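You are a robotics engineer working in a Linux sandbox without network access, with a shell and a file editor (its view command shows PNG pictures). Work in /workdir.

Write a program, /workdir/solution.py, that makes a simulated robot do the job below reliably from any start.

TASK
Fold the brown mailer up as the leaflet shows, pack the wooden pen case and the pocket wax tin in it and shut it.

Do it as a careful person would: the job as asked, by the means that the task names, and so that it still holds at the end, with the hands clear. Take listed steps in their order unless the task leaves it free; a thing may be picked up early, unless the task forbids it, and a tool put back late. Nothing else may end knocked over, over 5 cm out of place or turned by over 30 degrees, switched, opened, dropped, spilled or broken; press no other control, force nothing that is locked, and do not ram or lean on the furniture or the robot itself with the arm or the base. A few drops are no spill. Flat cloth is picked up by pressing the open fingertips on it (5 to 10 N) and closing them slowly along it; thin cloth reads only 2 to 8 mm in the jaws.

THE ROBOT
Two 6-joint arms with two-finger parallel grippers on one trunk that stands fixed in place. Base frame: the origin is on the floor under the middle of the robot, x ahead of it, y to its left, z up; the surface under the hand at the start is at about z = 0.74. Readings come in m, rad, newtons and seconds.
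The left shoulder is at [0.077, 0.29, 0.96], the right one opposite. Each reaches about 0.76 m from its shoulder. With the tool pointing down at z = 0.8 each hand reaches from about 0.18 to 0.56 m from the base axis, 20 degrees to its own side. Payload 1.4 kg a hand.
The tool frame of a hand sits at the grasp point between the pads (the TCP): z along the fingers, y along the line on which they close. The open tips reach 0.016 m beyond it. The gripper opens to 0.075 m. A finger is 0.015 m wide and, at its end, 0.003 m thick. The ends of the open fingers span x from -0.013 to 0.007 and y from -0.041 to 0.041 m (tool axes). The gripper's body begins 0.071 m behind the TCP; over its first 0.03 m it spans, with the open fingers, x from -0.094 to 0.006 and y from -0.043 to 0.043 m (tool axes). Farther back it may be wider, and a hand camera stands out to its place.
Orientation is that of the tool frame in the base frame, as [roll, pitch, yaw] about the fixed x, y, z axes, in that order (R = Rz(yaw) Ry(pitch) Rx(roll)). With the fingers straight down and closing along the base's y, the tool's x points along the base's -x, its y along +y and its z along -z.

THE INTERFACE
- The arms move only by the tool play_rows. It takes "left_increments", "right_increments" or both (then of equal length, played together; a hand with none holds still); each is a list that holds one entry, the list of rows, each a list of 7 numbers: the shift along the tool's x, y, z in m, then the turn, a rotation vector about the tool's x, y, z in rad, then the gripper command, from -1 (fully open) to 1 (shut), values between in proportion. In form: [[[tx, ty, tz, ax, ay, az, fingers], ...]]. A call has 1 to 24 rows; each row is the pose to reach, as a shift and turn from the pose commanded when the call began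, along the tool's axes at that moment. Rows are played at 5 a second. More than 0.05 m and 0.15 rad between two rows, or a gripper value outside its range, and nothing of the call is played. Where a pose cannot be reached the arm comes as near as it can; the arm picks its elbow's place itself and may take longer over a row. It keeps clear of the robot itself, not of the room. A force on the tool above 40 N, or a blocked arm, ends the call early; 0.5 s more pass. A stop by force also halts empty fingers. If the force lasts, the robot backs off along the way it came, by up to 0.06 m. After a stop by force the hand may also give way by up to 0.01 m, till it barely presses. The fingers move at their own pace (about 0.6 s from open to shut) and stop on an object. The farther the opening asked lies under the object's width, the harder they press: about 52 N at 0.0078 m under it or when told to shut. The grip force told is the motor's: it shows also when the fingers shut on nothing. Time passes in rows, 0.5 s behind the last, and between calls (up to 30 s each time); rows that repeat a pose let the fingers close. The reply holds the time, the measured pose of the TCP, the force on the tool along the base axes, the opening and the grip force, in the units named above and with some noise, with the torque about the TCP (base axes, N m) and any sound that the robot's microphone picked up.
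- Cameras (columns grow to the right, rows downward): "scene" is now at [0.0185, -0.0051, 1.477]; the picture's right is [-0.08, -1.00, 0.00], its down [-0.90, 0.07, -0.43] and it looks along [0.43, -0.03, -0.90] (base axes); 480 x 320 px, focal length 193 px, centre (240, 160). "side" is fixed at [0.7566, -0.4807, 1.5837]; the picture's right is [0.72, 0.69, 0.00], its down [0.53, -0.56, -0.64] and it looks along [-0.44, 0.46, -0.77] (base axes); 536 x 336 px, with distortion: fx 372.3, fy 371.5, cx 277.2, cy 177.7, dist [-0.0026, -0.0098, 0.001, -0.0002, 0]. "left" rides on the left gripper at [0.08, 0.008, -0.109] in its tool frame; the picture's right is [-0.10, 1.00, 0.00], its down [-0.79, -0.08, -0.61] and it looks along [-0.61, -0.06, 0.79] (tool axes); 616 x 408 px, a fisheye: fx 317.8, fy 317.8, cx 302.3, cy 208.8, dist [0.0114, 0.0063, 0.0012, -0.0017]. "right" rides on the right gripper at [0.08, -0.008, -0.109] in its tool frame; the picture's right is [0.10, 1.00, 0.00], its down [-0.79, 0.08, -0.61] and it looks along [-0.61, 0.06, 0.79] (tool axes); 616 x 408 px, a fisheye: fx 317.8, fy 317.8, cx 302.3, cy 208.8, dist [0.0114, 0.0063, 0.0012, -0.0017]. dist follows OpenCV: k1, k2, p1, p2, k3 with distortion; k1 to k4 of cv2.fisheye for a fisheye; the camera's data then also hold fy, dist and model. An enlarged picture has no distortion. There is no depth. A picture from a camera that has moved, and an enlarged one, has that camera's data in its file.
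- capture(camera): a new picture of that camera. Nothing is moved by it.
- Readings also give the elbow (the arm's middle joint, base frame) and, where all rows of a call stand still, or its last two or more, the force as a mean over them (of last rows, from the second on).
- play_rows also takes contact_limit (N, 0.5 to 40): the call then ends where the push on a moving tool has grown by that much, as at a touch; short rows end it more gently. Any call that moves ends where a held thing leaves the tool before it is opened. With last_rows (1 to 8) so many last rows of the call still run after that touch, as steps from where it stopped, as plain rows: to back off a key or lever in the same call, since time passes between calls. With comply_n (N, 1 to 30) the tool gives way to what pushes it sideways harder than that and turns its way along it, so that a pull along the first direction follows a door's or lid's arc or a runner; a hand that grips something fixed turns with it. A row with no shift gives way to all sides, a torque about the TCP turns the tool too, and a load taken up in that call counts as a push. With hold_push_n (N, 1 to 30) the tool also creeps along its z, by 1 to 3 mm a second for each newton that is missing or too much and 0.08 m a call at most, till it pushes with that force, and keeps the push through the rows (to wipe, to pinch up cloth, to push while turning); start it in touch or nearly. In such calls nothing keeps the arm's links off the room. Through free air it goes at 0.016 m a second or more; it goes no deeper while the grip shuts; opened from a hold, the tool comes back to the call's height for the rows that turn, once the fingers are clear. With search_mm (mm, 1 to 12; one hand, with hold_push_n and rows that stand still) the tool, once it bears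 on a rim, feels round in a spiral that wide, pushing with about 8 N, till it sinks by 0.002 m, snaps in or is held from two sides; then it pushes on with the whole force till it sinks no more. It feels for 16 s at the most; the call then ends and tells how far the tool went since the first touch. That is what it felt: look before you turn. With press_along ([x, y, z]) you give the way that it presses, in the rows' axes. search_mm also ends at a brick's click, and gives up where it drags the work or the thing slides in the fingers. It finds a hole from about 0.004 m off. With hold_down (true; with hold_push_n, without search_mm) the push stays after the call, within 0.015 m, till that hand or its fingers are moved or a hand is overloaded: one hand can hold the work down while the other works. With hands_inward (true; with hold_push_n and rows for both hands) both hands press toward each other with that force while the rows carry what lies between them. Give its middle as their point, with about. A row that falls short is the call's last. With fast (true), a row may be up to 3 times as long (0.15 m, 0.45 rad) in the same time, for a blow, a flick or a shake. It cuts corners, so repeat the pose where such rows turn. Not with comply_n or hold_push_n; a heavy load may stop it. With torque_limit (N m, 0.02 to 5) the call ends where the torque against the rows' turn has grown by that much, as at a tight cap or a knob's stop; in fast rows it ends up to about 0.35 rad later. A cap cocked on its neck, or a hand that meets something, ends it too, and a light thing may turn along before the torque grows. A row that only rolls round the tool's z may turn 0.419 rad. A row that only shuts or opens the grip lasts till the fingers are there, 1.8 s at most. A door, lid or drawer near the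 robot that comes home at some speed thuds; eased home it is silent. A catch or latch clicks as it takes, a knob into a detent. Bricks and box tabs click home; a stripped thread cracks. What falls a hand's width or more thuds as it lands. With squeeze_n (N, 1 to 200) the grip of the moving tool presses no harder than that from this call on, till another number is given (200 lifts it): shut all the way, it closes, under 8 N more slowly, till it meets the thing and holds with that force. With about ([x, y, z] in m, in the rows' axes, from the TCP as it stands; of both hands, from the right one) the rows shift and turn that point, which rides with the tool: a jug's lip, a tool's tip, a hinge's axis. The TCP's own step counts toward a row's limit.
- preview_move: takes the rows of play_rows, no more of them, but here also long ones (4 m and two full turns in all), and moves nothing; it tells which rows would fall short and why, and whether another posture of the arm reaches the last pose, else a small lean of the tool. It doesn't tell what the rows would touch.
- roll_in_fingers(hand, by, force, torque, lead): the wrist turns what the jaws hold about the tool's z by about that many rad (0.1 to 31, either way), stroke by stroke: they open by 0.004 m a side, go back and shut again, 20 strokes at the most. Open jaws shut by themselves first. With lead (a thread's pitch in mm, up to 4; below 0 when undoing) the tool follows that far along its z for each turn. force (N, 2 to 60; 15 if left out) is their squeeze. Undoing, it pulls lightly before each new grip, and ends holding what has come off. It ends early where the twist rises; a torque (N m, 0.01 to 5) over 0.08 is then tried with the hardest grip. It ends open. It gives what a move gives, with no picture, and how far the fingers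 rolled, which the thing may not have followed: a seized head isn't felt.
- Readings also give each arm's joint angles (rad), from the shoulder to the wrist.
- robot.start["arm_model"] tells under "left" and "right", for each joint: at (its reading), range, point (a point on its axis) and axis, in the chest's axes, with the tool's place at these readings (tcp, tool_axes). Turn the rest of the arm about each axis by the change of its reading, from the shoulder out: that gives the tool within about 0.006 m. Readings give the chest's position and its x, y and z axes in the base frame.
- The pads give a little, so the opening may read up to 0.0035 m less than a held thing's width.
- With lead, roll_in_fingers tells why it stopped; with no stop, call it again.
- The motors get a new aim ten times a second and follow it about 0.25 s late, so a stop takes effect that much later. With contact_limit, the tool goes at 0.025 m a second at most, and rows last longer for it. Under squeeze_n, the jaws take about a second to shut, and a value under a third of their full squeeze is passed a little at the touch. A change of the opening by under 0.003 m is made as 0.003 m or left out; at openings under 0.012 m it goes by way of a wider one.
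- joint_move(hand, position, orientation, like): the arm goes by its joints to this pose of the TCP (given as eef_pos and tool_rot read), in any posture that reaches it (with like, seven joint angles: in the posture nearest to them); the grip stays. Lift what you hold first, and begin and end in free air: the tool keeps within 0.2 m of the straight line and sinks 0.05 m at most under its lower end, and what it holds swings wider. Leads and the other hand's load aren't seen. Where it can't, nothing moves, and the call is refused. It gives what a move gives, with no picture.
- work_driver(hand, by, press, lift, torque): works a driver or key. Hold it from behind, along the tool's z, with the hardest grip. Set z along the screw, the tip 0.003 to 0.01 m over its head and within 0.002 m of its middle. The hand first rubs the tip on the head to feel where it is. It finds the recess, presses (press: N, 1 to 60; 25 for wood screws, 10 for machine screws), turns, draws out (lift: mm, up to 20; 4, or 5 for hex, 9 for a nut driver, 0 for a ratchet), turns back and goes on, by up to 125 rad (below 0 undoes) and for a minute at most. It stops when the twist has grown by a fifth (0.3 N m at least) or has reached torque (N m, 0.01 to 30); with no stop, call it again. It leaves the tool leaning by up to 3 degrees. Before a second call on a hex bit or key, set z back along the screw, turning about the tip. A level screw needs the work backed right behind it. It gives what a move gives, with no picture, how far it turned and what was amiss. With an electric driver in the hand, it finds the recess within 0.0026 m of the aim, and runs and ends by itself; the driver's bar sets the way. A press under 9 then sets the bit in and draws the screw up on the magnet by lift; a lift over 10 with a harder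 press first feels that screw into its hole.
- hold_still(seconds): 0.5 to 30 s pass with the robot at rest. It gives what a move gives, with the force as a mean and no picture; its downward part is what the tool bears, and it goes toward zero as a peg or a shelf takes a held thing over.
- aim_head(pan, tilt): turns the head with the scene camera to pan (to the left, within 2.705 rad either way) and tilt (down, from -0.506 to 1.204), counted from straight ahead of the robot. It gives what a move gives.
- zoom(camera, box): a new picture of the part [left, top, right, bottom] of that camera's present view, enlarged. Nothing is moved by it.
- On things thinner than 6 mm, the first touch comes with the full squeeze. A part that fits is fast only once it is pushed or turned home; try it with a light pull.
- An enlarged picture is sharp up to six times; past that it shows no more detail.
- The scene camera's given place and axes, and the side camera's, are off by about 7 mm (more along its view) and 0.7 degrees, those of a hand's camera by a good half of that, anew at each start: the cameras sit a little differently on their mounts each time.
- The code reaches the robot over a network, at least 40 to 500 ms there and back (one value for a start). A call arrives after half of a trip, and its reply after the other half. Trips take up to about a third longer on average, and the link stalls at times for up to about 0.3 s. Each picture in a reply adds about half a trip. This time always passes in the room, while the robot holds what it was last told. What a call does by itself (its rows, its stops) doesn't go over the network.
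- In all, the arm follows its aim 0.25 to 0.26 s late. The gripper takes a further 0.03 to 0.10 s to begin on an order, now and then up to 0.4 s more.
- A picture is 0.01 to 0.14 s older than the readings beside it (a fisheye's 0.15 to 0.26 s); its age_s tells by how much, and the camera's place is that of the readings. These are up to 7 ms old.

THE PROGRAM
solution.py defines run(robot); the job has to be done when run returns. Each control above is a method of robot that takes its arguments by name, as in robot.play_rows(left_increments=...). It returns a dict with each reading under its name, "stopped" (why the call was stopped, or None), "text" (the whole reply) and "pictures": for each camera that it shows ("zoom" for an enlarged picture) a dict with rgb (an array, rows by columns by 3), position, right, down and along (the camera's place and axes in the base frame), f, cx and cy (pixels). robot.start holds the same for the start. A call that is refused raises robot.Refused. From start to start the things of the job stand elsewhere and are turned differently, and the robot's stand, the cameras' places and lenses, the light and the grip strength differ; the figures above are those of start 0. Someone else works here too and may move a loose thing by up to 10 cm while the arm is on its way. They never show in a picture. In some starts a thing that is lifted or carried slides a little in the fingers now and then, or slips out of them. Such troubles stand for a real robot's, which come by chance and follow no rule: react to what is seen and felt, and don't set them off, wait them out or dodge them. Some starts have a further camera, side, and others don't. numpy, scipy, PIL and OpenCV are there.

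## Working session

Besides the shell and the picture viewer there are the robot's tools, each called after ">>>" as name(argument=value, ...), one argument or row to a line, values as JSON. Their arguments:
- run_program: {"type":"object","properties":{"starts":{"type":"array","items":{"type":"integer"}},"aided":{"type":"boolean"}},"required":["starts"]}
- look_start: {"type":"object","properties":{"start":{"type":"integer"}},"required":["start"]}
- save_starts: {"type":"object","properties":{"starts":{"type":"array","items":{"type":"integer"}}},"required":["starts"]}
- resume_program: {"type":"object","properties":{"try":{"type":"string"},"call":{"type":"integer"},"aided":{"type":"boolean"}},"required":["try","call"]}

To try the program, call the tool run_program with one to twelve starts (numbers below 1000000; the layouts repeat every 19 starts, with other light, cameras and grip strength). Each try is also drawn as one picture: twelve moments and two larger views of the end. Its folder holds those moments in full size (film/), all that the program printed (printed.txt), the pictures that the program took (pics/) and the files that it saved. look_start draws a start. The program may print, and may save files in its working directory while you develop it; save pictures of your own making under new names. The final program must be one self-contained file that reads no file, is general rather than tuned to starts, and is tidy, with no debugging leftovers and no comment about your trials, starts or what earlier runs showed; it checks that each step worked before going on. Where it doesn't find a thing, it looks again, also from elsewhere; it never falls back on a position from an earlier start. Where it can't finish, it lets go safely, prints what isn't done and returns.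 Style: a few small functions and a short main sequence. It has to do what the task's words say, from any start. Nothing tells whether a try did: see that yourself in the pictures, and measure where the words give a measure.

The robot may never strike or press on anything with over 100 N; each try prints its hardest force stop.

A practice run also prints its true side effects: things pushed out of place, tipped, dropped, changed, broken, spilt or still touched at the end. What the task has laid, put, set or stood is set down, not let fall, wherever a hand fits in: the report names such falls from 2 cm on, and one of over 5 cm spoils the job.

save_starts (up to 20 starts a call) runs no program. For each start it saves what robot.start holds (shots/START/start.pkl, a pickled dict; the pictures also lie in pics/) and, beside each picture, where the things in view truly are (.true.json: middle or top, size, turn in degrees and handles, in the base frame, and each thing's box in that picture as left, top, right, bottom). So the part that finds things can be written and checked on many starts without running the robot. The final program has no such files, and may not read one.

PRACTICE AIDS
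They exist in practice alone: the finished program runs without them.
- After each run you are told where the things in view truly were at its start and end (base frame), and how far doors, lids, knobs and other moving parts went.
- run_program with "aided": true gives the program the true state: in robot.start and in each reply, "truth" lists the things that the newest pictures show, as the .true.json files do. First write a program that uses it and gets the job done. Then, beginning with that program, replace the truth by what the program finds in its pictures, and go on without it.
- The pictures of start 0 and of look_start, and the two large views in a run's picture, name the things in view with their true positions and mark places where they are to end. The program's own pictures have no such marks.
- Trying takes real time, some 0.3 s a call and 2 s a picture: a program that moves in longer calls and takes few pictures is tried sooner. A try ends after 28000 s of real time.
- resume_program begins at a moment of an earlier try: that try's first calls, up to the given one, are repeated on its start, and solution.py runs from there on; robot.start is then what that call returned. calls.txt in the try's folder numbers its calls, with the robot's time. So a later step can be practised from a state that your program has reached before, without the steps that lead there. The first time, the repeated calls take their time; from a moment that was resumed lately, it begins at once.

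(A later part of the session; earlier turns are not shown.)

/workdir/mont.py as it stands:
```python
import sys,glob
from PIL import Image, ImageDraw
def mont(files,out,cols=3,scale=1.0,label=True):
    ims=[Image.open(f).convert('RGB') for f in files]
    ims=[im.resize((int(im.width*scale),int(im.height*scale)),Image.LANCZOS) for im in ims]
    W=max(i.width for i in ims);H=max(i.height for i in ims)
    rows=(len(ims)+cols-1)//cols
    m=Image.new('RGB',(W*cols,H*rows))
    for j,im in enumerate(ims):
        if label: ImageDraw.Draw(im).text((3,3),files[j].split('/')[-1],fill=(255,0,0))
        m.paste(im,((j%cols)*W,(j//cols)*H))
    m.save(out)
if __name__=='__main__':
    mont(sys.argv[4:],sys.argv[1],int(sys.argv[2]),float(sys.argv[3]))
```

```bash
cd /workdir && cat runs/098_start57/printed.txt; sed -n 620,1000p solution.py
```

```text
Gave up at: moving the mailer into reach. Not done: turning the blank, the long walls, the ears and side walls, packing, the lid.


def hold(rig, arm, spot, R, newtons=18):
    """Presses down on this spot of the mailer with shut fingers."""
    rig.holder, tip = arm, lowest(R)
    T = rig.at(spot + 11 * UP, R, tip)
    rig.go(arm, raised(T, 110), T, width=0)
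    rig.settle(arm, 2)
    rig.go(arm, raised(T, -12), pace=5)
    rig.press(arm, 5, tip)
    rig.press(arm, newtons, tip)


def unhold(rig, arm):
    let_up(rig, arm, height=16)
    rig.go(arm, drawn_back(arm.aim, 95), pace=25)


def clamp(rig, arm, wall='side'):
    """Holds the mailer down by its front wall, or by the finished side wall at the hand's own end."""
    rig.holder = arm
    if wall == 'side':
        T = rig.at([97.3 * arm.u, -20, 35], held(rig, arm, 0, 25))
    else:
        T = rig.at([60 * arm.u, -57.5, 38], held(rig, arm, 25, 0, 90))
    rig.go(arm, raised(T, 110), raised(T, 45), width=40)
    rig.settle(arm, 2)
    rig.go(arm, T, pace=15)
    rig.grip(arm, 0, 30)
    rig.press(arm, 6 if wall == 'side' else 12)


def unclamp(rig, arm):
    rig.press(arm, 0)
    rig.grip(arm, 40)
    let_up(rig, arm, height=90)


def check_grip(arm, width, name):
    if abs(arm.opening - width + 1) > min(5, width / 2):
        raise Trouble(f'the {name} is not in the jaws')


def push(rig, name, angles, spot, R, newtons=0):
    """A row in which the shut fingertips push on this spot of a panel's outer face."""
    M = folded(name, {**rig.angles, **angles})
    p = apply(M, [*spot, -2.5])
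    return rig.at([*p[:2], max(p[2], 6)], R), newtons * (rig.box @ M)[:3, 2]


# ---------------------------------------------------------------- bringing the mailer round

def drag(rig):
    """Slides the flat blank toward its goal under one fingertip of each hand, set as far apart as they can be."""
    distance, angle = gap(rig.box, rig.goal)
    end = between(rig.box, rig.goal, min(1, 50 / (angle + 1e-6), 140 / (distance + 1e-6)))
    spots = np.array([(x, y, 3) for x in range(-210, 211, 10) for y in range(-100, 271, 10)
                      if cv2.pointPolygonTest(np.float32(OUTLINE), (x, y), True) > 17])
    tracks = np.array([apply(between(rig.box, end, u), spots) for u in np.linspace(0, 1, 17)])
    beyond = abs(tracks[..., 0] - tracks[..., 0].clip(*rig.free)).max(0)
    paths = {}
    for arm in rig.arms:
        track = tracks[:, np.argmax(arm.side * tracks[8, :, 1] - 5 * beyond - 0.1 * abs(tracks[8, :, 0] - end[0, 3]))]
        R = rot('x', -12 * arm.side) @ rot('y', -10) @ rot('z', -75 * arm.side) @ DOWN
        paths[arm], arm.width = [pose(p, R) for p in track], 0
    rig.play({arm: arm.line(raised(path[0], 70), raised(path[0], 12), pace=42) for arm, path in paths.items()})
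    rig.play({arm: arm.line(path[0], pace=6) for arm, path in paths.items()})
    rig.play({arm: [(path[0], -7 * UP)] * 2 for arm, path in paths.items()})
    leads = {arm: np.zeros(3) for arm in paths}
    for arm, path in paths.items():
        arm.force = arm.force + 3 * unit((path[1] - path[0])[:3, 3])
    for k in range(1, 23, 2):
        rig.play({arm: [pose(leads[arm]) @ T for T in path[k:k + 2] or path[-1:]] for arm, path in paths.items()})
        lags = {arm: (path[min(k + 1, 16)] - arm.now())[:3, 3] * [1, 1, 0] for arm, path in paths.items()}
        if k > 14 and max(map(np.linalg.norm, lags.values())) < 8:
            break
        for arm in rig.arms:
            leads[arm] = (leads[arm] + lags[arm] / 2).clip(-45, 45)
            arm.force[2] = np.clip(arm.force[2] + (arm.felt[2] - 8) / 4, -13, -6)
    rig.play({arm: [(pose(-leads[arm]) @ arm.aim, -4 * UP)] * 2 for arm in paths})
    rig.box = end
    let_up(rig, *rig.arms, height=60)


def carry(rig):
    """Takes the mailer by its front wall and slides it toward its goal, as far as one grip allows."""
    plans = []
    for arm in [arm for arm in rig.arms if rig.box[1, 1] * arm.side < 0.3]:
        for u in (-1, 1):
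            grip = pose([30 * u, -57.5, 35], rot('z', 90 + 90 * u) @ DOWN)
            path = [B @ grip for B in [rig.box] + steps(rig.box, rig.goal, 12, 5)]
            room = np.minimum.accumulate([margin(arm.side, T) for T in path])
            n = max((room > 0.1).sum(), 1)
            plans.append((n + min(room[n - 1], 0.9), arm, path[:n], grip))
    _, arm, path, grip = max(plans, key=lambda plan: plan[0])
    rig.go(arm, raised(path[0], 140), raised(path[0], 45), width=55)
    rig.go(arm, path[0], pace=15)
    rig.grip(arm, 0, 30)
    check_grip(arm, 3, 'front wall')
    rig.go(arm, *[raised(T, 4) for T in path], path[-1])
    rig.settle(arm, 3)
    rig.grip(arm, 40)
    rig.box, rig.angles['front'] = path[-1] @ inv(grip), 87
    let_up(rig, arm, height=140)


# ---------------------------------------------------------------- the front and back walls

WALL_BEND = 146  # a wall bent this far springs back to about upright


def crease_axes(name):
    """A flat panel's crease: its axis, and the level direction that leads from it out across the panel."""
    axis = np.array([*PANELS[name][2], 0.0])
    return axis, np.cross(UP, axis)


def along(rig, x):
    """The mailer's X of a spot on a long wall that lies this far beyond the working line, away from the robot."""
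    return np.sign(rig.box[0, 0]) * (x + np.clip(385 - rig.box[0, 3], 0, 45))


def pry(rig, arm, name, newtons=26):
    """Lifts a flat flap. One fingertip presses the card down beyond the crease; the other stands on the table, grips
    the flap's edge and takes it up as the hand leans in."""
    (axis, out), (x, y) = crease_axes(name), {'tuck': (10, 287), 'front': (30, -119)}[name]
    R = rot(axis, -3.5) @ held(rig, arm, 0, 25)
    tip = lowest(R, -37 * np.sign(R[:, 1] @ out))
    spot = np.array([along(rig, x), y, 0]) - 68 * out
    rig.go(arm, rig.at(spot + 90 * UP, R, tip), rig.at(spot + 12 * UP, R, tip), width=75, squeeze_n=16)
    rig.settle(arm)
    rig.go(arm, rig.at(spot + 3 * UP, R, tip), pace=5)
    rig.press(arm, newtons / 2, tip * [1, -0.3, 1])
    rig.press(arm, newtons, tip * [1, 0.25, 1])
    rig.grip(arm, 0, 16)
    for share in (0.5, 0.75):
        rig.press(arm, newtons, tip * [1, share, 1])
    if arm.opening > 52:
        arm.point = tip = tip * [1, arm.opening / 75, 1]
        p = apply(inv(rig.box) @ arm.aim, tip)
        rig.go(arm, *[rig.at(p, rot(axis, a) @ R, tip) for a in np.linspace(0, 45, 13)[1:]])
        if arm.opening > 45 and arm.squeeze > 0.7:
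            rig.pried.add(name)
            rig.angles[name] = 17
    rig.grip(arm, min(arm.opening + 10, 75))
    rig.press(arm, 3, tip)
    let_up(rig, arm, height=70)


def bearing(rig, arm, name):
    """The angle to which the fingertips have pushed this wall."""
    p = apply(inv(rig.box), arm.now()[:3, 3]) - [*PANELS[name][1], 1.5]
    return np.degrees(np.arctan2(p[2], p @ crease_axes(name)[1]))


def overbend(rig, arm, name, row, give):
    """Leans on a wall till it lies far over, and stays there while the crease sets."""
    newtons = 9
    for _ in range(6):
        rig.play({arm: [row(WALL_BEND, newtons)] * 2})
        short = WALL_BEND - bearing(rig, arm, name)
        if short < 1.5:
            break
        newtons = min(newtons + short / give, 26)
    rig.play({arm: [row(WALL_BEND, 0.7 * newtons)]})
    rig.call('hold_still', seconds=10)
    rig.play({arm: [row(a) for a in np.linspace(WALL_BEND, 55, 12)]})


def raise_front(rig, arm):
    """The fingers slide under the pried front wall and fold it far over, so that it springs back to upright."""
    def row(a, newtons=0, r=46):
        R = held(rig, arm, np.interp(a, [35, 130], [58, 30]), 5)
        return push(rig, 'front', {'front': a}, (along(rig, 25), -57.5 - r), R, newtons)

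    other = rig.other(arm)
    hold(rig, other, (along(rig, -10), 14, 3), held(rig, other, 45, 5))
    rig.go(arm, raised(row(0, r=80)[0], 70), row(0, r=80)[0], width=0)
    rig.settle(arm)
    rig.go(arm, row(0, r=42)[0], pace=10)
    rig.play({arm: [row(a, min(a / 6, 7)) for a in np.linspace(12, WALL_BEND, 24)]})
    overbend(rig, arm, 'front', row, 1.2)
    rig.angles.update({'front': 86, 'left front ear': -13, 'right front ear': -13})
    rig.go(arm, pose(-rig.box[:3, 1] * 30) @ raised(arm.aim, 50), pace=20)
    let_up(rig, other, height=90)


def lift_lid(rig, arm):
    """Pinches the pried tuck and draws it up, keeping the lid taut so that only the back wall's crease gives."""
    def row(back, lid, tuck, y=258, newtons=0):
        M = folded('tuck', {'back': back, 'lid': lid, 'tuck': tuck})
        p = apply(M, [along(rig, -20), y, 1.5])
        R = held(rig, arm, np.clip(90 - back - lid - tuck, 0, 58), 5)
        return rig.at([*p[:2], max(p[2], 24)], R), newtons * rig.box[:3, :3] @ (rot('x', back) @ [0, 1, 0])

    now = [rig.angles[name] for name in ('back', 'lid', 'tuck')]
    rig.go(arm, raised(row(*now, 312)[0], 60), row(*now, 312)[0], width=46)
    rig.settle(arm)
    rig.go(arm, row(*now, 280)[0], row(*now)[0], pace=10)
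    rig.grip(arm, 0, 30)
    check_grip(arm, 3, 'tuck')
    rig.play({arm: [row(*angles, newtons=k) for k, angles in enumerate(np.linspace(now, [now[0] + 8, 3, 20], 6))]})
    rig.play({arm: [row(a, 4, np.interp(a, [10, 30], [18, 0]), newtons=np.interp(a, [40, 80], [5, 1]))
                    for a in np.linspace(now[0] + 10, 100, 19)]})
    rig.play({arm: [row(a, 0, 10) for a in np.linspace(92, 43, 8)]})
    rig.grip(arm, 46)
    rig.go(arm, row(43, 0, 10, 312)[0], pace=20)
    rig.angles.update(back=42, lid=0, tuck=10)


def raise_back(rig, arm):
    """Lifts the lid; then the fingers go in under it and fold the back wall far over."""
    def row(a, newtons=0, r=46):
        R = held(rig, arm, np.interp(a, [80, 150], [58, 35]), 5)
        return push(rig, 'back', {'back': a}, (along(rig, -20), 57.5 + r), R, newtons)

    other = rig.other(arm)
    hold(rig, other, (along(rig, 35), -12, 3), held(rig, other, 30, 5), 20)
    if rig.angles['back'] < 35:
        lift_lid(rig, arm)
    rig.go(arm, row(36, r=270)[0], row(16, r=250)[0], row(20, r=140)[0], width=0)
    rig.go(arm, row(35)[0], pace=15)
    rig.play({arm: [row(a, np.interp(a, [45, 100, 140], [0, 6, 9])) for a in np.linspace(40, WALL_BEND, 22)]})
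    overbend(rig, arm, 'back', row, 0.6)
    rig.angles.update({'front': 75, 'back': 81, 'lid': -12, 'tuck': 10, 'left back ear': -7, 'right back ear': -7})
    rig.go(arm, pose(rig.box[:3, 1] * 130) @ arm.aim)
    unhold(rig, other)


# ---------------------------------------------------------------- the ears and the side walls

def hold_floor(rig, arm):
    hold(rig, arm, (47 * arm.u, 0, 3), held(rig, arm, 25, 10, 90))


def turn_ear(rig, arm, wall):
    """Pushes an ear round into the box, so far that it springs back to square."""
    name, v = f'{arm.name} {wall} ear', 1 if wall == 'back' else -1

    def row(a, newtons=0):
        u = np.interp(a, [80, 150], [0, 1])
        R = held(rig, arm, *((55 - 5 * u, 25, 45 * u) if wall == 'back' else (36 + 10 * u, 24 - 30 * u, 85)))
        return push(rig, name, {name: a}, (139 * arm.u, np.interp(a, [0, 70], [72, 84]) * v), R, newtons)

    start = pose(rig.box[:3, 1] * (37 + 12 * v) * v) @ row(0)[0]
    rig.go(arm, raised(drawn_back(start, 70), 70), drawn_back(start, 70), start, width=0)
    rig.settle(arm, 3)
    rig.go(arm, row(0)[0], pace=15)
    rig.play({arm: [row(a, 1.5) for a in np.linspace(5, 150, 18)]})
    rig.call('hold_still', seconds=4)
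    rig.play({arm: [row(a) for a in np.linspace(150, 45, 9)]})
    rig.go(arm, drawn_back(arm.aim, 70), raised(drawn_back(arm.aim, 70), 70))
    rig.angles.update({name: 87, wall: min(rig.angles[wall], 76 if wall == 'front' else 66)})


def turn_ears(rig, arm):
    hold_floor(rig, rig.other(arm))
    for wall in ('back', 'front'):
        if rig.angles[f'{arm.name} {wall} ear'] < 76:
            turn_ear(rig, arm, wall)
    unhold(rig, rig.other(arm))


def rock(rig, arm):
    """Takes the mailer by its front wall and tips it toward the hand's own end; the table bends that side up."""
    grip = pose([30 * arm.u, -57.5, 28], held(rig, arm, 5, 0, 90))
    path = [rig.box @ about(np.array([100.7 * arm.u, 0, 0]), 'y', a * arm.u) @ grip for a in np.linspace(0, 38, 8)]
    rig.go(arm, raised(path[0], 150), raised(path[0], 50), width=55)
    rig.go(arm, path[0], pace=15)
    rig.grip(arm, 0)
    rig.play({arm: [(T, -3 * UP) for T in path + path[-1:] * 4]})
    rig.play({arm: [(T, 0 * UP) for T in path[::-1]]})
    rig.settle(arm, 2)
    rig.grip(arm, 40)
    let_up(rig, arm, height=130)
    rig.angles.update({'front': 87, arm.name + ' outer': 14})


def right_back(rig, arm):
    """Nudges the lid's wing from behind till the back wall stands upright."""
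    name, R = arm.name + ' wing', held(rig, arm, 58, 0, 50)
    rows = [push(rig, name, {'back': a}, (125 * arm.u, 185), R)[0] for a in np.linspace(rig.angles['back'] - 10, 94, 8)]
    rig.go(arm, raised(drawn_back(rows[0], 70), 40), drawn_back(rows[0], 70), rows[0], width=0)
    rig.go(arm, *rows, pace=12)
    rig.settle(arm, 2)
    rig.go(arm, rows[-3], drawn_back(rows[-3], 80))


def rolled(rig, arm, a, newtons=0, x=None):
    """A row in which the inner fingertip has rolled a side wall through this angle in all."""
    end, over = arm.name, np.interp(a, [0, 115, 270], [0, 25, 180])
    top = min(0.9 * over, 90)
    M = folded(end + ' inner', {end + ' outer': a - over, end + ' top': top, end + ' inner': over - top})
    p = apply(M, [(x or np.interp(a, [190, 235], [194, 222])) * arm.u, 0, 0])
    R = held(rig, arm, np.interp(a, [20, 115, 180], [58, 35, 0]), np.interp(a, [20, 115], [5, 25]))
    width = np.interp(a, [70, 115, 185, 215, 245], [0, 60, 56, 54, 36])
    force = (rig.box @ M)[:3, 2] if a < 186 else -UP
    return rig.at([*p[:2], max(p[2], 6)], R, pad(R, width, [-arm.u, 0, 0])), newtons * force, width


def roll_flat_side(rig, arm):
    """The fingers slide under a side, raise it and fold its inner wall over the ears."""
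    start = rolled(rig, arm, 0, x=250)[0]
    rig.go(arm, raised(start, 70), start, width=0, squeeze_n=200)
    rig.settle(arm)
    rig.go(arm, rolled(rig, arm, 3)[0], pace=12)
    sweep = np.linspace(8, 190, 36)
    rig.play({arm: [rolled(rig, arm, a, np.interp(a, [0, 30, 100, 135], [0, 2, 2, 6.5])) for a in sweep]})


def roll_curled_side(rig, arm):
    """Raises a side that has sprung back out: the jaws reach round its curl, and the lower one pushes."""
    name = arm.name + ' outer'

    def row(a, newtons=0):
        R = held(rig, arm, np.interp(a, [50, 92], [58, 35]), np.interp(a, [50, 92], [5, 20]))
        M = folded(name, {name: a})
        p = apply(M, [146 * arm.u, 0, -1])
        return rig.at([*p[:2], max(p[2], 7)], R, pad(R, 72, [arm.u, 0, 0])), newtons * (rig.box @ M)[:3, 2], 72

    first = max(rig.angles[name] - 12, 0)
    start = pose(rig.box[:3, 0] * 45 * arm.u) @ row(first)[0]
    rig.go(arm, raised(start, 70), start, width=72, squeeze_n=200)
    rig.settle(arm)
    rig.go(arm, row(first)[0], pace=12)
    rig.play({arm: [row(a, np.interp(a, [first, 90], [0, 4])) for a in np.linspace(first, 92, 14)]})
    end, force, width = rolled(rig, arm, 205, 4)
    rig.play({arm: [(T, force, width) for T in steps(arm.aim, end, 6, 4)]})


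def astride(rig, arm, z, inward=0, roll=0):
    """The hand's pose with a finger on each face of a side wall; roll tips it inward about the wall's top."""
    T = pose([(97.3 - inward) * arm.u, 0, z], held(rig, arm, 0, 25))
    return rig.box @ about(np.array([102 * arm.u, 0, 62]), 'y', -roll * arm.u) @ T


def pinch_side(rig, arm):
    """Pinches the outer and inner wall together low down, harder if they don't come close."""
    arm.force = np.zeros(3)
    rig.go(arm, astride(rig, arm, 16), width=18)
    rig.settle(arm, 3, 2)
    rig.grip(arm, 0, 25)
    if arm.opening > 11.5:
        rig.grip(arm, 0, 50)
        rig.grip(arm, 15)
        rig.grip(arm, 0, 25)


def seat(rig, arm):
    """Tips the jaws on a pinched wall, so that the inner one draws the tabs down into their slots."""
    inward = np.sign(arm.aim[:3, 1] @ rig.box[:3, 0]) * -arm.u
    rig.press(arm, 15)
    for roll in range(5, 33, 3):
        if rig.clicks < 2:
            arm.point = np.array([0, 3.5 * min(roll, 20) * inward, 0])
            rig.go(arm, astride(rig, arm, 21, 0, roll), pace=8)
    arm.point = np.zeros(3)
    rig.go(arm, astride(rig, arm, 21), pace=12)
    rig.press(arm, 3)
    rig.grip(arm, 20)
    rig.play({arm: [(astride(rig, arm, 21 + 3 * u, -12 * u), 0 * UP, 20 + 55 * u) for u in np.linspace(0, 1, 8)]})
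    let_up(rig, arm, height=110)


def fold_side(rig, arm):
    """Rolls a side over the ears, pinches it flat and seats its tabs, while the other hand holds the mailer."""
    other, angles = rig.other(arm), rig.angles
    second = other.name in rig.latched
    clamp(rig, other) if second else hold_floor(rig, other)
    if not second and angles['back'] < 88:
        right_back(rig, arm)
    rig.clicks = 0
    curled = angles[arm.name + ' top'] + angles[arm.name + ' inner'] > 60
    (roll_curled_side if curled else roll_flat_side)(rig, arm)
    angles.update({'back': 86, arm.name + ' outer': 90, arm.name + ' top': 80, arm.name + ' inner': 100})
    sweep = np.linspace(205 if curled else 194, 245, 14)
    rig.play({arm: [rolled(rig, arm, a, np.interp(a, [195, 235], [6, 4])) for a in sweep]})
    rig.go(arm, astride(rig, arm, 18, 10), width=32)
    if not second:
        rig.press(other, 9, other.point)
    pinch_side(rig, arm)
```

View /workdir/runs/098_start57/film.png

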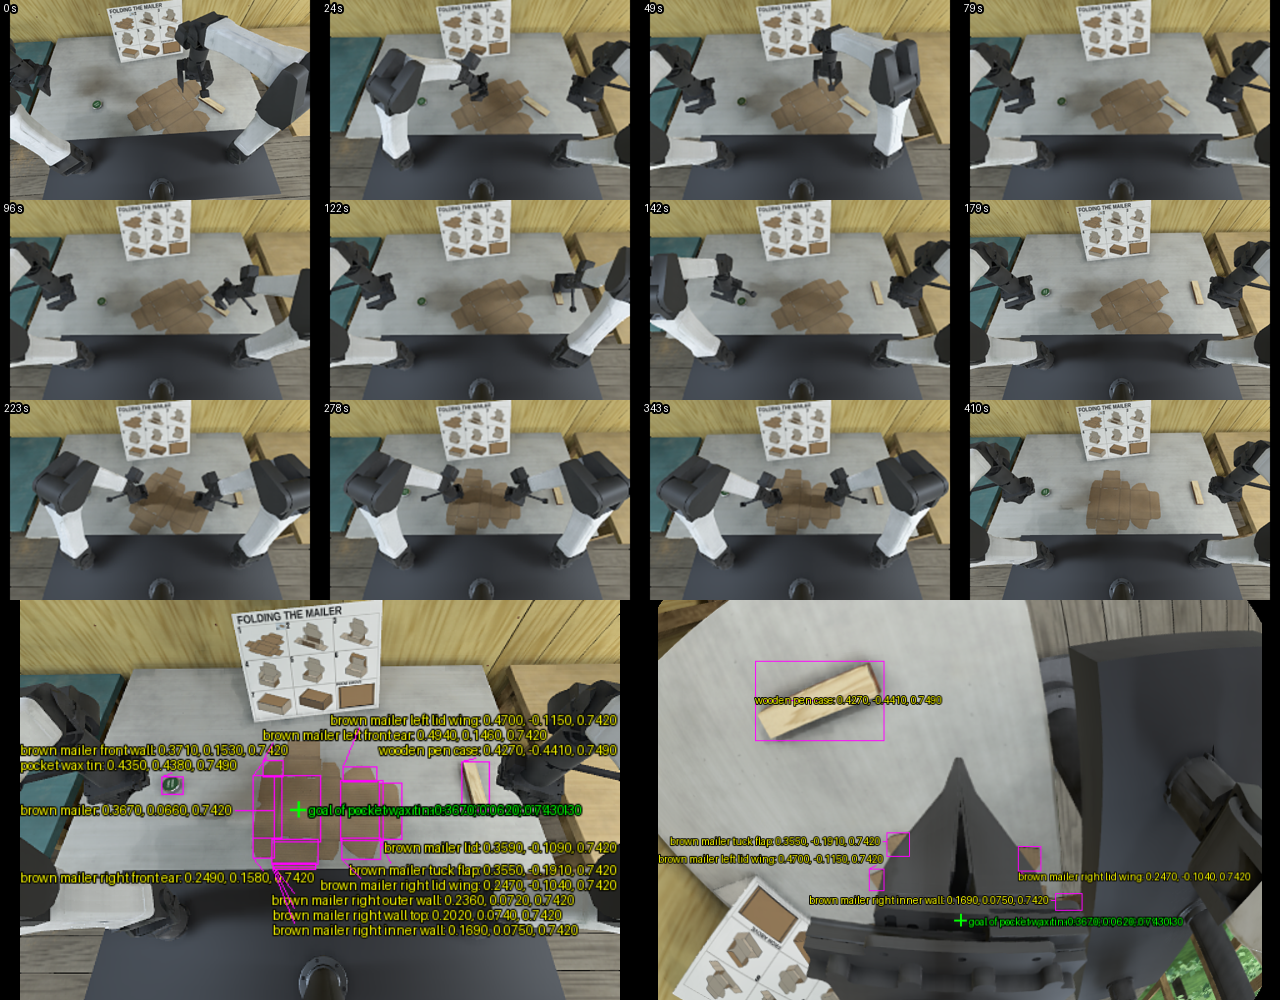

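```bash
cd /workdir && cat src/main.py; cat runs/098_start57/calls.txt | tail -130 | cut -c1-150 | awk 'NR%4==0'
```

```text
# ---------------------------------------------------------------- the job

def attempt(rig, what, act, *arguments):
    """Tries a step once; then the hands go to rest and the head sees what came of it."""
    stage(rig, what)
    try:
        act(rig, *arguments)
    except (Trouble, rig.robot.Refused) as trouble:
        print(f'Broke off {what}: {str(trouble)[:70]}'); say('TROUBLE', trouble)
        recover(rig)
    rest(rig)
    look(rig)


def bring(rig):
    """Slides the mailer to the place where it is worked on, if it isn't there."""
    for _ in range(8):
        distance, angle = gap(rig.box, rig.box if rig.goal is None else rig.goal)
        if distance < 16 + 12 * bool(rig.latched) and angle < 6 + 3 * bool(rig.latched) or rig.angles['lid'] > 10:
            return
        attempt(rig, 'moving', carry if rig.angles['front'] > 40 else drag)
    raise Unfinished('moving the mailer into reach')


def until(rig, what, done, act, *arguments, tries=5):
    """Repeats a step, with a new look after each attempt, till it is seen to be done."""
    for _ in range(tries):
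        bring(rig)
        if done():
            return
        attempt(rig, what, act, *arguments)
    if not done():
        raise Unfinished(what)


def clear_table(rig):
    for name in WIDTH:
        until(rig, f'setting the {name} aside', lambda: not in_the_way(rig, name), set_aside, name)


def lid_hand(rig):
    return rig.left if abs(heading(rig.box)) < 90 else rig.right


def turn_blank(rig):
    """Turns the blank's lid toward one hand, so that both long walls are in reach."""
    x, side = apply(rig.box, RIM)[:, 0], lid_hand(rig).side
    rig.goal = pose([np.clip(x.max() - 240, 345, 395), -70 * side, TABLE], rot('z', 90 - 90 * side))
    rig.free = np.clip(x.min() + 10, 265, 290), min(x.max() - 60, 500)
    bring(rig)


def lift_flap(rig, arm, flap, wall):
    rig.loose.add(flap)
    until(rig, f'lifting the {flap}', lambda: flap in rig.pried or max(rig.angles[flap], rig.angles[wall]) > 25,
          pry, arm, flap)


def raise_wall(rig, arm, flap, wall, act):
    """Raises a long wall. Where that leaves it lying, its flap is pried up anew."""
    for _ in range(5):
        lift_flap(rig, arm, flap, wall)
        attempt(rig, f'the {wall} wall', act, arm)
        if rig.angles[wall] > 72:
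            return
        rig.pried.discard(flap)
    raise Unfinished(f'the {wall} wall')


def raise_walls(rig):
    arm = lid_hand(rig)
    lift_flap(rig, arm, 'tuck', 'back')
    raise_wall(rig, rig.other(arm), 'front', 'front', raise_front)
    rig.loose |= {'back', 'lid'}
    raise_wall(rig, arm, 'tuck', 'back', raise_back)


def fold_sides(rig):
    """Turns the mailer's front toward the robot, folds the ears in, and then each side wall over them."""
    rig.goal = pose([388, 0, TABLE], rot('z', -90))
    for arm in rig.arms:
        ears = {f'{arm.name} {wall} ear' for wall in ('front', 'back')}
        rig.loose = {'front', 'back'} | ears
        until(rig, f'the {arm.name} ears', lambda: min(rig.angles[ear] for ear in ears) > 76, turn_ears, arm)
    for arm in rig.arms:
        rig.loose = {'front', 'back'} | {f'{arm.name} {part}' for part in ('outer', 'top', 'inner')}
        until(rig, f'the {arm.name} side wall',
              lambda: arm.name in rig.latched and rig.angles[arm.name + ' outer'] > 80, finish_side, arm, tries=7)
    rig.angles.update(front=89, back=89)
    rig.loose = {'lid', 'tuck'}


def pack_both(rig):
    until(rig, 'packing the pen case', lambda: packed(rig, 'pen case'), pack, 'pen case', tries=6)
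    until(rig, 'making room for the tin', lambda: room_made(rig), push_back, rig.right)
    until(rig, 'packing the tin', lambda: packed(rig, 'tin'), pack, 'tin', tries=6)


def close(rig):
    until(rig, 'the tuck', lambda: rig.angles['tuck'] > 45, crease_tuck, rig.left)
    for arm in rig.arms:
        rig.loose = {'lid', 'tuck', arm.name + ' wing'}
        until(rig, f'the {arm.name} wing', lambda: rig.angles[arm.name + ' wing'] > 86, crease_wing, arm)
    rig.loose = {'lid', 'tuck'}
    until(rig, 'keeping the tin clear of the tuck', lambda: packed(rig, 'tin'), pack, 'tin')
    until(rig, 'shutting the lid', lambda: rig.angles['lid'] > 86, finish_lid, rig.right, tries=3)


STEPS = {start_up: 'finding the mailer', clear_table: 'clearing the table', turn_blank: 'turning the blank',
         raise_walls: 'the long walls', fold_sides: 'the ears and side walls', pack_both: 'packing', close: 'the lid'}


def run(robot):
    rig, to_do = Rig(robot), list(STEPS)
    try:
        while to_do:
            to_do[0](rig)
            to_do.pop(0)
    except Exception as failure:
        with suppress(Trouble, robot.Refused):
            recover(rig)
            park(rig)
        print(f'Gave up at: {failure}. Not done: {", ".join(STEPS[step] for step in to_do)}.')
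122 206.0 s play_rows
126 212.2 s zoom
130 222.7 s play_rows
134 227.9 s play_rows
138 232.8 s play_rows
142 238.1 s play_rows
146 244.1 s zoom
150 254.1 s play_rows
154 259.5 s play_rows
158 264.6 s play_rows
162 271.5 s joint_move
166 280.5 s play_rows
170 285.8 s play_rows
174 290.9 s play_rows
178 298.3 s joint_move
182 306.9 s play_rows
186 312.6 s play_rows
190 317.7 s play_rows
194 325.0 s play_rows
198 333.3 s play_rows
202 339.2 s play_rows
206 344.3 s play_rows
210 350.2 s play_rows
214 355.6 s zoom
218 364.7 s play_rows
222 369.9 s play_rows
226 375.0 s play_rows
230 381.8 s joint_move
234 390.0 s play_rows
238 396.2 s play_rows
242 401.5 s play_rows
246 408.6 s joint_move
```

```bash
cd /workdir && cat src/look.py; cat src/dbg.py; cat src/go.py; cat mk.sh res.sh
```

```text
# ---------------------------------------------------------------- looking

def head_view(rig, P=None, rim=12):
    """A new head picture: all of it, or enlarged round these points."""
    if P is None:
        view = View(rig.call('capture', camera='scene')['pictures']['scene'])
    else:
        uv, size = rig.scene.pixels(P), np.array(rig.scene.rgb.shape[1::-1])
        low, high = uv.min(0) - rim, uv.max(0) + rim
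        half = size / 2 * np.clip(max((high - low) / size), 1 / 6, 0.98)
        middle = np.clip((low + high) / 2, half, size - half)
        box = [int(v) for v in (*(middle - half), *(middle + half))]
        view = View(rig.call('zoom', camera='scene', box=box)['pictures']['zoom'])
    view.T = view.T @ rig.head
    return view


def hand_view(rig, arm):
    view = View(rig.call('capture', camera=arm.name)['pictures'][arm.name])
    view.T = arm.now() @ inv(arm.read) @ view.T @ arm.mount
    return view


def look_for_blank(rig):
    """Finds the flat blank with the head, which turns elsewhere if it isn't seen straight ahead."""
    for pan, tilt in ((0, 1.1), (0, 0.95), (0.4, 1.1), (-0.4, 1.1)):
        rig.call('aim_head', pan=pan, tilt=tilt)
        rig.call('hold_still', seconds=1)
        rig.scene = head_view(rig)
        box, score = find_blank(rig.scene); say('blank %.2f' % score)
        if score > 0.45:
            return box
    raise Unfinished('finding the mailer')


def start_up(rig):
    """Finds the blank, and uses it as the target on which both hands and the head are calibrated."""
    rest(rig)
    seen = look_for_blank(rig)
    for _ in range(3):
        rig.box = seen
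        surveys = [survey(rig, arm) for arm in rig.arms]
        seen = look_for_blank(rig)
        if gap(seen, rig.box)[0] < 6 and min(len(shots) for shots, _ in surveys) > 2:
            break
    else:
        raise Unfinished('measuring the mailer')
    calibrate(rig, surveys)
    rest(rig)
    view = head_view(rig, apply(seen, RIM))
    rig.head = inv(view.T) @ rig.box @ fit_rim(view, inv(seen) @ view.T, (12, 6, 3, 3))[0]
    rig.scene.T = rig.scene.T @ rig.head
    rig.backdrop = brown_besides(rig.scene, rig.box); started(rig)


def guesses(rig):
    """The angles that a step should have left, those from before it, and those of a side that has sprung back out."""
    sprung = [{**rig.angles, end + ' outer': 52, end + ' top': 45, end + ' inner': 64}
              for end in SIDE if end + ' outer' in rig.loose and rig.angles[end + ' outer'] > 80]
    changed = any(abs(rig.seen[name] - rig.angles[name]) > 8 for name in PANELS)
    return [rig.angles, *[rig.seen] * changed, *sprung]


def observe(rig, box, tried, loose, rim):
    view = head_view(rig, np.vstack([corners(box, angles) for angles in tried]), rim)
    fit, box, angles = track(view, rig.backdrop, box, tried, loose)
    if rim > 12 or not view.inside(view.pixels(corners(box, angles))).all():
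        return track(head_view(rig, corners(box, angles)), rig.backdrop, box, [angles], loose)
    return fit, box, angles


def look(rig):
    """Brings the mailer's pose and angles up to date; looks wider and assumes less while they don't fit."""
    best = observe(rig, rig.box, guesses(rig), rig.loose, 12)
    for turn, loose in ((0, rig.loose), (70, rig.loose), (-70, rig.loose), (0, set(PANELS) - {'floor'})):
        if best[0] < 0.73:
            say('poor fit %.2f' % best[0])
            wider = observe(rig, rig.box @ slide([0, 0, turn]), guesses(rig), loose, 45)
            best = max(best, wider, key=lambda seen: seen[0])
    looked(rig, *best)
    if best[0] < 0.6:
        raise Unfinished('finding the mailer again')
    rig.box, rig.seen = best[1:]
    for end in SIDE:
        if rig.seen[end + ' outer'] > 80:
            rig.seen.update({end + ' outer': 90, end + ' top': 90, end + ' inner': 90})
    rig.angles.update(rig.seen)


def sightings(rig, name):
    """Likely poses of an item, with their scores: in the box, on the table, and then as the hands see the table."""
    if rig.latched:
        inside = rig.box @ pose([0, 0, 3])
        yield find_item(head_view(rig, corners(rig.box, rig.angles)), name, inside, (70, 45), 40)
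    table = pose([420, 0, TABLE]), (260, 640)
    rough = find_item(head_view(rig), name, *table)[0]
    yield find_item(head_view(rig, apply(rough, [[0, 0, 0]]), 35), name, rough, (24, 24), 15)
    for x, y, spin in ((265, 420, 68), (360, 480, 20), (400, 300, 68)):
        for arm in rig.arms:
            rig.go(arm, pose([x, y * arm.side, 960], rot('z', -spin * arm.side) @ DOWN), pace=42)
            view = hand_view(rig, arm)
            park(rig, arm)
            yield find_item(view, name, *table)


def look_for(rig, name):
    for item, score in sightings(rig, name):
        found(rig, name, item, score)
        if score > 0.68:
            rig.items[name] = item
            return item
    raise Unfinished(f'finding the {name}')


def look_closely(rig, arm, name, item, within):
    """An item's pose as seen from the hand that hovers over it; it has to be within so many mm of the expected one."""
    seen, score = find_item(hand_view(rig, arm), name, item, (120, 120), 39); found(rig, name, seen, score)
    if score < 0.5 or gap(seen, item)[0] > within or gap(seen, item)[1] > 15:
        raise Trouble(f'the {name} is no longer where it was')
    return seen


def look_in_hand(rig, arm, name, grip):
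    """The hand's pose in the frame of the item that it holds."""
    check_grip(arm, WIDTH[name], name)
    seen, score = find_item(hand_view(rig, arm), name, arm.now() @ inv(grip), (25, 9), 6); found(rig, name, seen, score)
    return inv(seen) @ arm.now() if score > 0.5 else grip
import pickle, time, glob
OUT = open('out.txt', 'w', buffering=1)
np.set_printoptions(precision=1, suppress=True, linewidth=220)
LOG = []
NAMES = {'front wall': 'front', 'back wall': 'back', 'lid': 'lid', 'tuck flap': 'tuck'}
for _e in ('left', 'right'):
    NAMES.update({f'{_e} {a}': f'{_e} {b}' for a, b in [('front ear', 'front ear'), ('back ear', 'back ear'), ('outer wall', 'outer'), ('wall top', 'top'), ('inner wall', 'inner'), ('lid wing', 'wing')]})


def say(*a, **k):
    print(*a, file=OUT, **k)


_call = Rig.call


def _logged(self, control, **kw):
    r = _call(self, control, **kw)
    self.n = getattr(self, 'n', 0) + 1
    self.last = {k: v for k, v in r.items() if k != 'pictures'} if 'left_eef_pos' in r else {**getattr(self, 'last', {}), 'truth': r.get('truth')}
    if not hasattr(self, 'tr'): self.tr, self.things = {}, {}
    self.fresh = set()
    for t in r.get('truth') or []:
        self.things[t['name']] = t
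        if 'now' in t:
            self.tr[NAMES[t['name'][13:]]] = t['now']; self.fresh.add(NAMES[t['name'][13:]])
    for l in r['text'].split('\n'):
        if 'out of reach' in l or 'sound' in l or 'heard' in l or 'click' in l: say(self.n, '!!', l[:400])
    extra = set(r) - getattr(self, 'keys', set(r)) - {'truth'}; self.keys = getattr(self, 'keys', set()) | set(r)
    extra = {k for k in extra if 'mean force' not in k and 'times' not in k and 'allow a turn' not in k and 'stopped in' not in k and 'taken' not in k and 'heard' not in k and 'out of reach' not in k}
    if extra: say(self.n, 'KEYS', {k: r[k] for k in extra})
    if r.get('stopped'): say(self.n, 'STOPPED', r['stopped'])
    if r.get('pictures'):
        LOG.append(dict(n=self.n, control=control, kw=kw, pictures=r['pictures'], tr=dict(self.tr), fresh=set(self.fresh), things=dict(self.things), box=self.box.copy(), angles=dict(self.angles), loose=set(self.loose), seen=dict(self.seen),
                        arms=[{k: v for k, v in vars(a).items() if k != 'view'} for a in self.arms], extra={k: getattr(self, k) for k in ('head', 'truth0', 'box0') if hasattr(self, k)}))
    return r


Rig.call = _logged


def short(n):
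    return ''.join(w[0] for w in n.split()) if ' ' in n else n


def truth_pose(rig):
    t = rig.things['brown mailer']
    return pose([t['centre'][0] * 1000, t['centre'][1] * 1000, TABLE], rot('z', t['yaw']))


def truth_box(rig):
    return rig.box0 @ inv(rig.truth0) @ truth_pose(rig)


def state(rig, full=False):
    if 'brown mailer' not in rig.things: return ''
    d = inv(rig.box) @ truth_box(rig) if hasattr(rig, 'truth0') else np.eye(4)
    t = rig.things['brown mailer']
    if not hasattr(rig, 'told') or full: rig.told = {}
    news = {k: v for k, v in rig.tr.items() if abs(v - rig.told.get(k, 0)) > 1.4}
    rig.told.update(news)
    return ' '.join('%s%s%.0f' % (short(k), '=' if k in rig.fresh else '~', v) for k, v in news.items()) + ' box%+.0f,%+.0f,%+.0f' % (d[0, 3], d[1, 3], heading(d)) + (' tilt%d' % t['tilt'] if t['tilt'] else '')


def fmt(v):
    return ','.join('%d' % round(x) for x in v)


def show(rig, arm, tag=''):
    T = arm.now()
    R = rig.box[:3, :3].T
    say(rig.n, tag, arm.name[0], fmt(apply(inv(rig.box), T[:3, 3])), 'e', fmt(R @ (T - arm.aim)[:3, 3]),
        'F', fmt(R @ rig.last[arm.name + '_wrist_force']), 'w%.0f g%.0f' % (arm.opening, rig.last[arm.name + '_grip_force']), state(rig))


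def plain(o):
    return {k: ('View', vars(v)) if isinstance(v, View) else v for k, v in vars(o).items() if k not in ('robot', 'arms', 'left', 'right', 'backdrop', 'holder')}


def revive(d):
    for k, v in d.items():
        if isinstance(v, tuple) and len(v) == 2 and isinstance(v[0], str) and v[0] == 'View':
            d[k] = View.__new__(View); vars(d[k]).update(v[1])
    return d


def save(rig, name=None):
    pickle.dump(LOG, open('log.pkl', 'wb'))
    if name:
        pickle.dump((plain(rig), [plain(a) for a in rig.arms]), open(f'state_{name}.pkl', 'wb'))
        say('STATE', name, 'call', rig.n)


def load(robot, run, name):
    rig = Rig(robot)
    d, arms = pickle.load(open(f'/workdir/runs/{run}/state_{name}.pkl', 'rb'))
    vars(rig).update(revive(d))
    rig.backdrop = brown_besides(rig.scene, rig.box0)
    for a, v in zip(rig.arms, arms):
        vars(a).update(revive(v))
        if 'cmd' in v and 'sent' not in v: a.sent = v['cmd'] @ inv(TIP)
    return rig


def peek(rig, p=(0, 0, 30), half=75):
    u = rig.scene.pixels(apply(rig.box, p))
    rig.call('zoom', camera='scene', box=[int(u[0] - half), int(u[1] - half / 1.5), int(u[0] + half), int(u[1] + half / 1.5)])


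def guarded(rig, f, *a):
    try:
        f(rig, *a)
    except Trouble as e:
        say('TROUBLE', e)
    except Exception:
        import traceback; say('\n'.join(l[:150] for l in traceback.format_exc().split('\n') if '~~' not in l and '^^' not in l))
    say(state(rig, True))
    save(rig, "end")


def started(rig):
    rig.box0 = rig.box
    for arm in rig.arms: say(arm.zero * 1000, arm.mount[:3, 3])
    if rig.things:
        rig.truth0 = truth_pose(rig)
        say('frame', (rig.box0 - rig.truth0)[:2, 3], heading(inv(rig.truth0) @ rig.box0))


def looked(rig, fit, box, angles):
    aided = hasattr(rig, 'truth0')
    d, e = inv(rig.box) @ box, inv(truth_box(rig)) @ box if aided else np.eye(4)
    out = ['%s%.0f' % (short(k), v) + ('/%.0f' % rig.tr[k] if aided and abs(v - rig.tr.get(k, v)) > 3.5 and k[-3:] not in ('top', 'ner') else '') for k, v in angles.items()
           if (k in rig.loose and abs(v - rig.seen[k]) > 3.5) or aided and k in rig.loose and abs(v - rig.tr.get(k, v)) > 6 and k[-3:] not in ('top', 'ner')]
    say(rig.n, 'LOOK', *out, 'q%.0f' % (100 * fit) if fit < 0.9 else '', 'box%+.0f,%+.0f,%+.0f' % (d[0, 3], d[1, 3], heading(d)) if gap(d, np.eye(4))[0] > 5 or abs(heading(d)) > 2.5 else '',
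        'ERR%+.0f,%+.0f,%+.0f' % (e[0, 3], e[1, 3], heading(e)) if gap(e, np.eye(4))[0] > 3.5 or abs(heading(e)) > 1.5 else '')


def found(rig, name, item, score):
    t, err = rig.things.get({'pen case': 'wooden pen case', 'tin': 'pocket wax tin'}[name]), ''
    if t and hasattr(rig, 'truth0'):
        U = rig.box0 @ inv(rig.truth0) @ pose([t['centre'][0] * 1000, t['centre'][1] * 1000, t['centre'][2] * 1000 - 9], rot('z', t['yaw']))
        err = 'err ' + fmt((item - U)[:3, 3]) + ' tilt %d' % t['tilt']
    say(rig.n, 'item', name, '%.2f' % score, fmt(item[:3, 3]), 'in box', fmt((inv(rig.box) @ item)[:3, 3]), '%.0f' % heading(inv(rig.box) @ item), err)
_until = until


def until(rig, what, *a, **k):
    if what in STOP_AT: bring(rig); raise Unfinished('STOP ' + what)
    if what not in rig.finished:
        _until(rig, what, *a, **k)
        if 'lifting' not in what: rig.finished.add(what)


_raise_wall = raise_wall


def raise_wall(rig, arm, flap, wall, act):
    if wall not in rig.finished: _raise_wall(rig, arm, flap, wall, act)
    rig.finished.add(wall)


def job(rig):
    if 'R' in rig.finished: rig.finished |= {'turn_blank'} | ({'front'} if 'F' in rig.finished else set())
    for step in STEPS:
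        if step.__name__ not in rig.finished: step(rig)
        rig.finished.add(step.__name__)


def stage(rig, what):
    say('##', what, 'call', rig.n, 't=%.0f' % rig.last['time'])
    pickle.dump((plain(rig), [plain(a) for a in rig.arms]), open(f'state_{rig.n}.pkl', 'wb'))


def main(rig):
    rig.finished = getattr(rig, 'finished', set())
    try:
        job(rig)
        say('DONE')
    except Unfinished as e:
        say('UNFINISHED', e)


STOP_AT = ()


def run(robot):
    guarded(Rig(robot), main)
#!/bin/bash
cd /workdir/src; out=/workdir/solution.py; : > $out
for f in geo kin cam box flat rig calib fold $(cat ../extra.txt 2>/dev/null) "$@"; do cat $f.py >> $out; printf '\n\n' >> $out; done
python3 -m py_compile $out
#!/bin/bash
# res.sh 'RUN:CALL:stop step[:python]' ... : build a solution that resumes at any of these (matched by the robot's time)
cd /workdir; python3 - "$@" <<'P'
import sys,re
ent={}; files=[]
for a in sys.argv[1:]:
    if ':' not in a: files.append(a); continue
    run,call,stop,*code=a.split(':',3)
    t=[float(l.split()[1]) for l in open(f'runs/{run}/calls.txt') if l.split()[0]==call][0]
    ent[t]=(run,int(call),stop,code[0] if code else '')
open('src/res.py','w').write(f'''ENT = {ent!r}
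def run(robot):
    global STOP_AT
    run, call, stop, code = ENT[min(ENT, key=lambda t: abs(t - robot.start['time']))]
    STOP_AT = (stop,); say('resume', run, call, robot.start['time']); exec(code, globals())
    guarded(load(robot, run, call), main)
''')
import os; os.system('./mk.sh dbg go '+' '.join(files)+' res')
P
```

```bash
cd /workdir && cat extra.txt; ./mk.sh dbg go && sed -i "s/^STOP_AT = ()/STOP_AT = ('lifting the tuck',)/" solution.py && ls runs/098_start57 runs/098_start57/film runs/098_start57/pics | head -80; cat sum2.sh seg.sh pics.sh
```

```text
track items look pack lid main
runs/098_start57:
calls.txt
film
film.png
pics
printed.txt
solution.py

runs/098_start57/film:
00_0s.png
01_24s.png
02_49s.png
03_79s.png
04_96s.png
05_122s.png
06_142s.png
07_179s.png
08_223s.png
09_278s.png
10_343s.png
11_410s.png

runs/098_start57/pics:
000_left.json
000_left.png
000_right.json
000_right.png
000_scene.json
000_scene.png
000_side.json
000_side.png
007_scene.json
007_scene.png
010_left.json
010_left.png
012_left.json
012_left.png
015_left.json
015_left.png
017_left.json
017_left.png
020_left.json
020_left.png
022_left.json
022_left.png
025_left.json
025_left.png
030_right.json
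030_right.png
032_right.json
032_right.png
035_right.json
035_right.png
037_right.json
037_right.png
040_right.json
040_right.png
042_right.json
042_right.png
045_right.json
045_right.png
047_right.json
047_right.png
052_scene.json
052_scene.png
057_zoom.json
057_zoom.png
058_scene.json
058_scene.png
059_zoom.json
059_zoom.png
065_right.json
065_right.png
069_right.json
069_right.png
091_zoom.json
091_zoom.png
092_scene.json
092_scene.png
093_zoom.json
#!/bin/bash
# only what is out of the ordinary in the last n runs
cd /workdir; for d in $(ls -d runs/* | sort -V | tail -${1:-1}); do python3 - $d <<'P'
import sys,re,collections
L=open(sys.argv[1]+'/out.txt').read().split('\n'); c=collections.Counter(); notes=[]; cur=''; rolls=[]; last=''
usual={'moving':99,'the left side wall':3,'the right side wall':3,'the left wing':2,'the right wing':2}
for l in L:
    m=re.match(r'## (.*) call (\d+)',l)
    if m:
        cur=m[1]; at=m[2]; c[cur]+=1
        if c[cur]>usual.get(cur,1): notes.append(f'AGAIN {cur}@{at} after [{last}]')
    elif 'LOOK' in l: last=' '.join(l.split()[2:])
    elif re.match(r'\d+ roll',l): roll=l.split()[2]
    elif 'heard: click' in l: rolls.append(roll if 'roll' in dir() else '?')
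    elif re.search(r'STOPPED|TROUBLE|UNFIN|Error|File|KEYS|poor fit|meet|at its end|heard',l) and not re.search('left the tool|TROUBLE stopped|stops so far',l):
        notes.append(f'({cur}@{at}) '+re.sub(r' \(the readings.*|; the commanded.*|stopped in |the force on the tool passed its limit at|approached as far.*: row \d+ ','',l)[:130])
    if re.match(r'\d+ item (tin|pen case) 0.[7-9]',l): c[l.split(' 0.')[0].split('item ')[1]+'@']=l.split('in box ')[1].split()[0]
end=[l for l in L if l.startswith(('DONE','UNFIN'))]
st=re.findall(r'\b(?:lid|tuck|lw|rw|lt|rt)[=~]-?\d+',L[-3])
print('==',sys.argv[1][5:],end,' '.join(st),'seen',last,'| moves',c['moving'],'rolls',rolls,'case',c['pen case@'],'tin',c['tin@'],L[-2][10:]); print('  '+'\n  '.join(notes[:14])) if notes else 0
P
done
#!/bin/bash
# seg.sh RUN from to: lines of out.txt between two stage calls
cd /workdir; awk -v a=$2 -v b=${3:-99999} '/^##/{c=$(NF-1)+0; on=(c>=a && c<b)} on' runs/$1/out.txt | sed -E 's/ \(the readings.*//; s/; the commanded.*//; s/stopped in //; s/the force on the tool passed its limit at//' | grep -v 'stops so far' | grep -v '^TROUBLE row' | cut -c1-150
#!/bin/bash
# pics.sh cols scale n [pattern]: montage of the last n pictures of the last run
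cd /workdir; d=$(ls -d runs/* | sort -V | tail -1); python3 mont.py my/a.png $1 $2 $(ls $d/pics/*$4.png | sort -V | tail -$3)
```

>>> run_program(
  starts=[57],
  aided=true,
)

```text
start 57: the program ran to its end; ended at 432 s after 262 calls; force stops 0; side effects: none; picture: runs/099_start57/film.png
truly, at the start (base frame, m): brown mailer middle [0.368, -0.059, 0.741], turned 118.0 degrees; wooden pen case middle [0.342, -0.305, 0.749], turned 48.0 degrees; brown mailer inside top [0.365, -0.061, 0.743], turned 118.0 degrees; pocket wax tin middle [0.373, 0.333, 0.749], turned -54.0 degrees; brown mailer back wall middle [0.291, -0.101, 0.741], turned to -0.0 degrees (shut 90.0, open 0.0); brown mailer left back ear middle [0.351, -0.208, 0.741], turned to 0.0 degrees (shut 90.0, open 0.0); brown mailer lid middle [0.215, -0.142, 0.741], turned to -0.0 degrees (shut 90.0, open 0.0); brown mailer left lid wing middle [0.268, -0.241, 0.741], turned to 0.0 degrees (shut 90.0, open 0.0); brown mailer left outer wall middle [0.431, -0.174, 0.741], turned to -0.0 degrees (shut 90.0, open 0.0); brown mailer left wall top middle [0.447, -0.204, 0.741], turned to 0.0 degrees (shut 90.0, open 0.0); brown mailer tuck flap middle [0.142, -0.181, 0.741], turned to -0.0 degrees (shut 90.0, open 0.0); brown mailer right back ear middle [0.233, 0.008, 0.741], turned to 0.0 degrees (shut 90.0, open 0.0); brown mailer right lid wing middle [0.161, -0.044, 0.741], turned to 0.0 degrees (shut 90.0, open 0.0); brown mailer left inner wall middle [0.463, -0.233, 0.741], turned to 0.0 degrees (shut 90.0, open 0.0); brown mailer front wall middle [0.445, -0.017, 0.741], turned to 0.0 degrees (shut 90.0, open 0.0); brown mailer left front ear middle [0.503, -0.125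, 0.741], turned to -0.0 degrees (shut 90.0, open 0.0)
truly, at the end (base frame, m): brown mailer middle [0.375, 0.064, 0.742], turned 176.0 degrees; wooden pen case middle [0.428, -0.444, 0.749], turned 0.0 degrees; brown mailer inside top [0.374, 0.06, 0.743], turned 176.0 degrees; pocket wax tin middle [0.431, 0.437, 0.749], turned -37.0 degrees; brown mailer tuck flap middle [0.355, -0.192, 0.742], turned to -0.0 degrees (shut 90.0, open 0.0); brown mailer right front ear middle [0.259, 0.16, 0.742], turned to 0.0 degrees (shut 90.0, open 0.0); brown mailer front wall middle [0.381, 0.152, 0.742], turned to -0.0 degrees (shut 90.0, open 0.0); brown mailer right lid wing middle [0.249, -0.102, 0.742], turned to 0.0 degrees (shut 90.0, open 0.0); brown mailer lid middle [0.361, -0.11, 0.742], turned to -0.0 degrees (shut 90.0, open 0.0); brown mailer right outer wall middle [0.244, 0.075, 0.742], turned to 0.0 degrees (shut 90.0, open 0.0); brown mailer right wall top middle [0.21, 0.077, 0.742], turned to -0.0 degrees (shut 90.0, open 0.0); brown mailer right inner wall middle [0.177, 0.08, 0.742], turned to -0.0 degrees (shut 90.0, open 0.0); brown mailer left front ear middle [0.504, 0.141, 0.742], turned to 0.0 degrees (shut 90.0, open 0.0); brown mailer left lid wing middle [0.473, -0.119, 0.742], turned to 0.0 degrees (shut 90.0, open 0.0)
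truly, parts that move: brown mailer back wall turns from 90 (shut) to 0 (open) degrees: -0 at the start, -0 to -0 on the way, 0 at the end; brown mailer left back ear turns from 90 (shut) to 0 (open) degrees: 0 at the start, 0 to 0 on the way, 0 at the end; brown mailer lid turns from 90 (shut) to 0 (open) degrees: -0 at the start, -0 to -0 on the way, -0 at the end; brown mailer left lid wing turns from 90 (shut) to 0 (open) degrees: 0 at the start, 0 to 0 on the way, 0 at the end; brown mailer left outer wall turns from 90 (shut) to 0 (open) degrees: -0 at the start, -0 to -0 on the way, -0 at the end; brown mailer left wall top turns from 90 (shut) to 0 (open) degrees: 0 at the start, 0 to 0 on the way, 0 at the end; brown mailer tuck flap turns from 90 (shut) to 0 (open) degrees: -0 at the start, -0 to 0.1 on the way, -0 at the end; brown mailer right back ear turns from 90 (shut) to 0 (open) degrees: 0 at the start, 0 to 0 on the way, 0 at the end
Broke off setting the tin aside: the tin is no longer where it was
```

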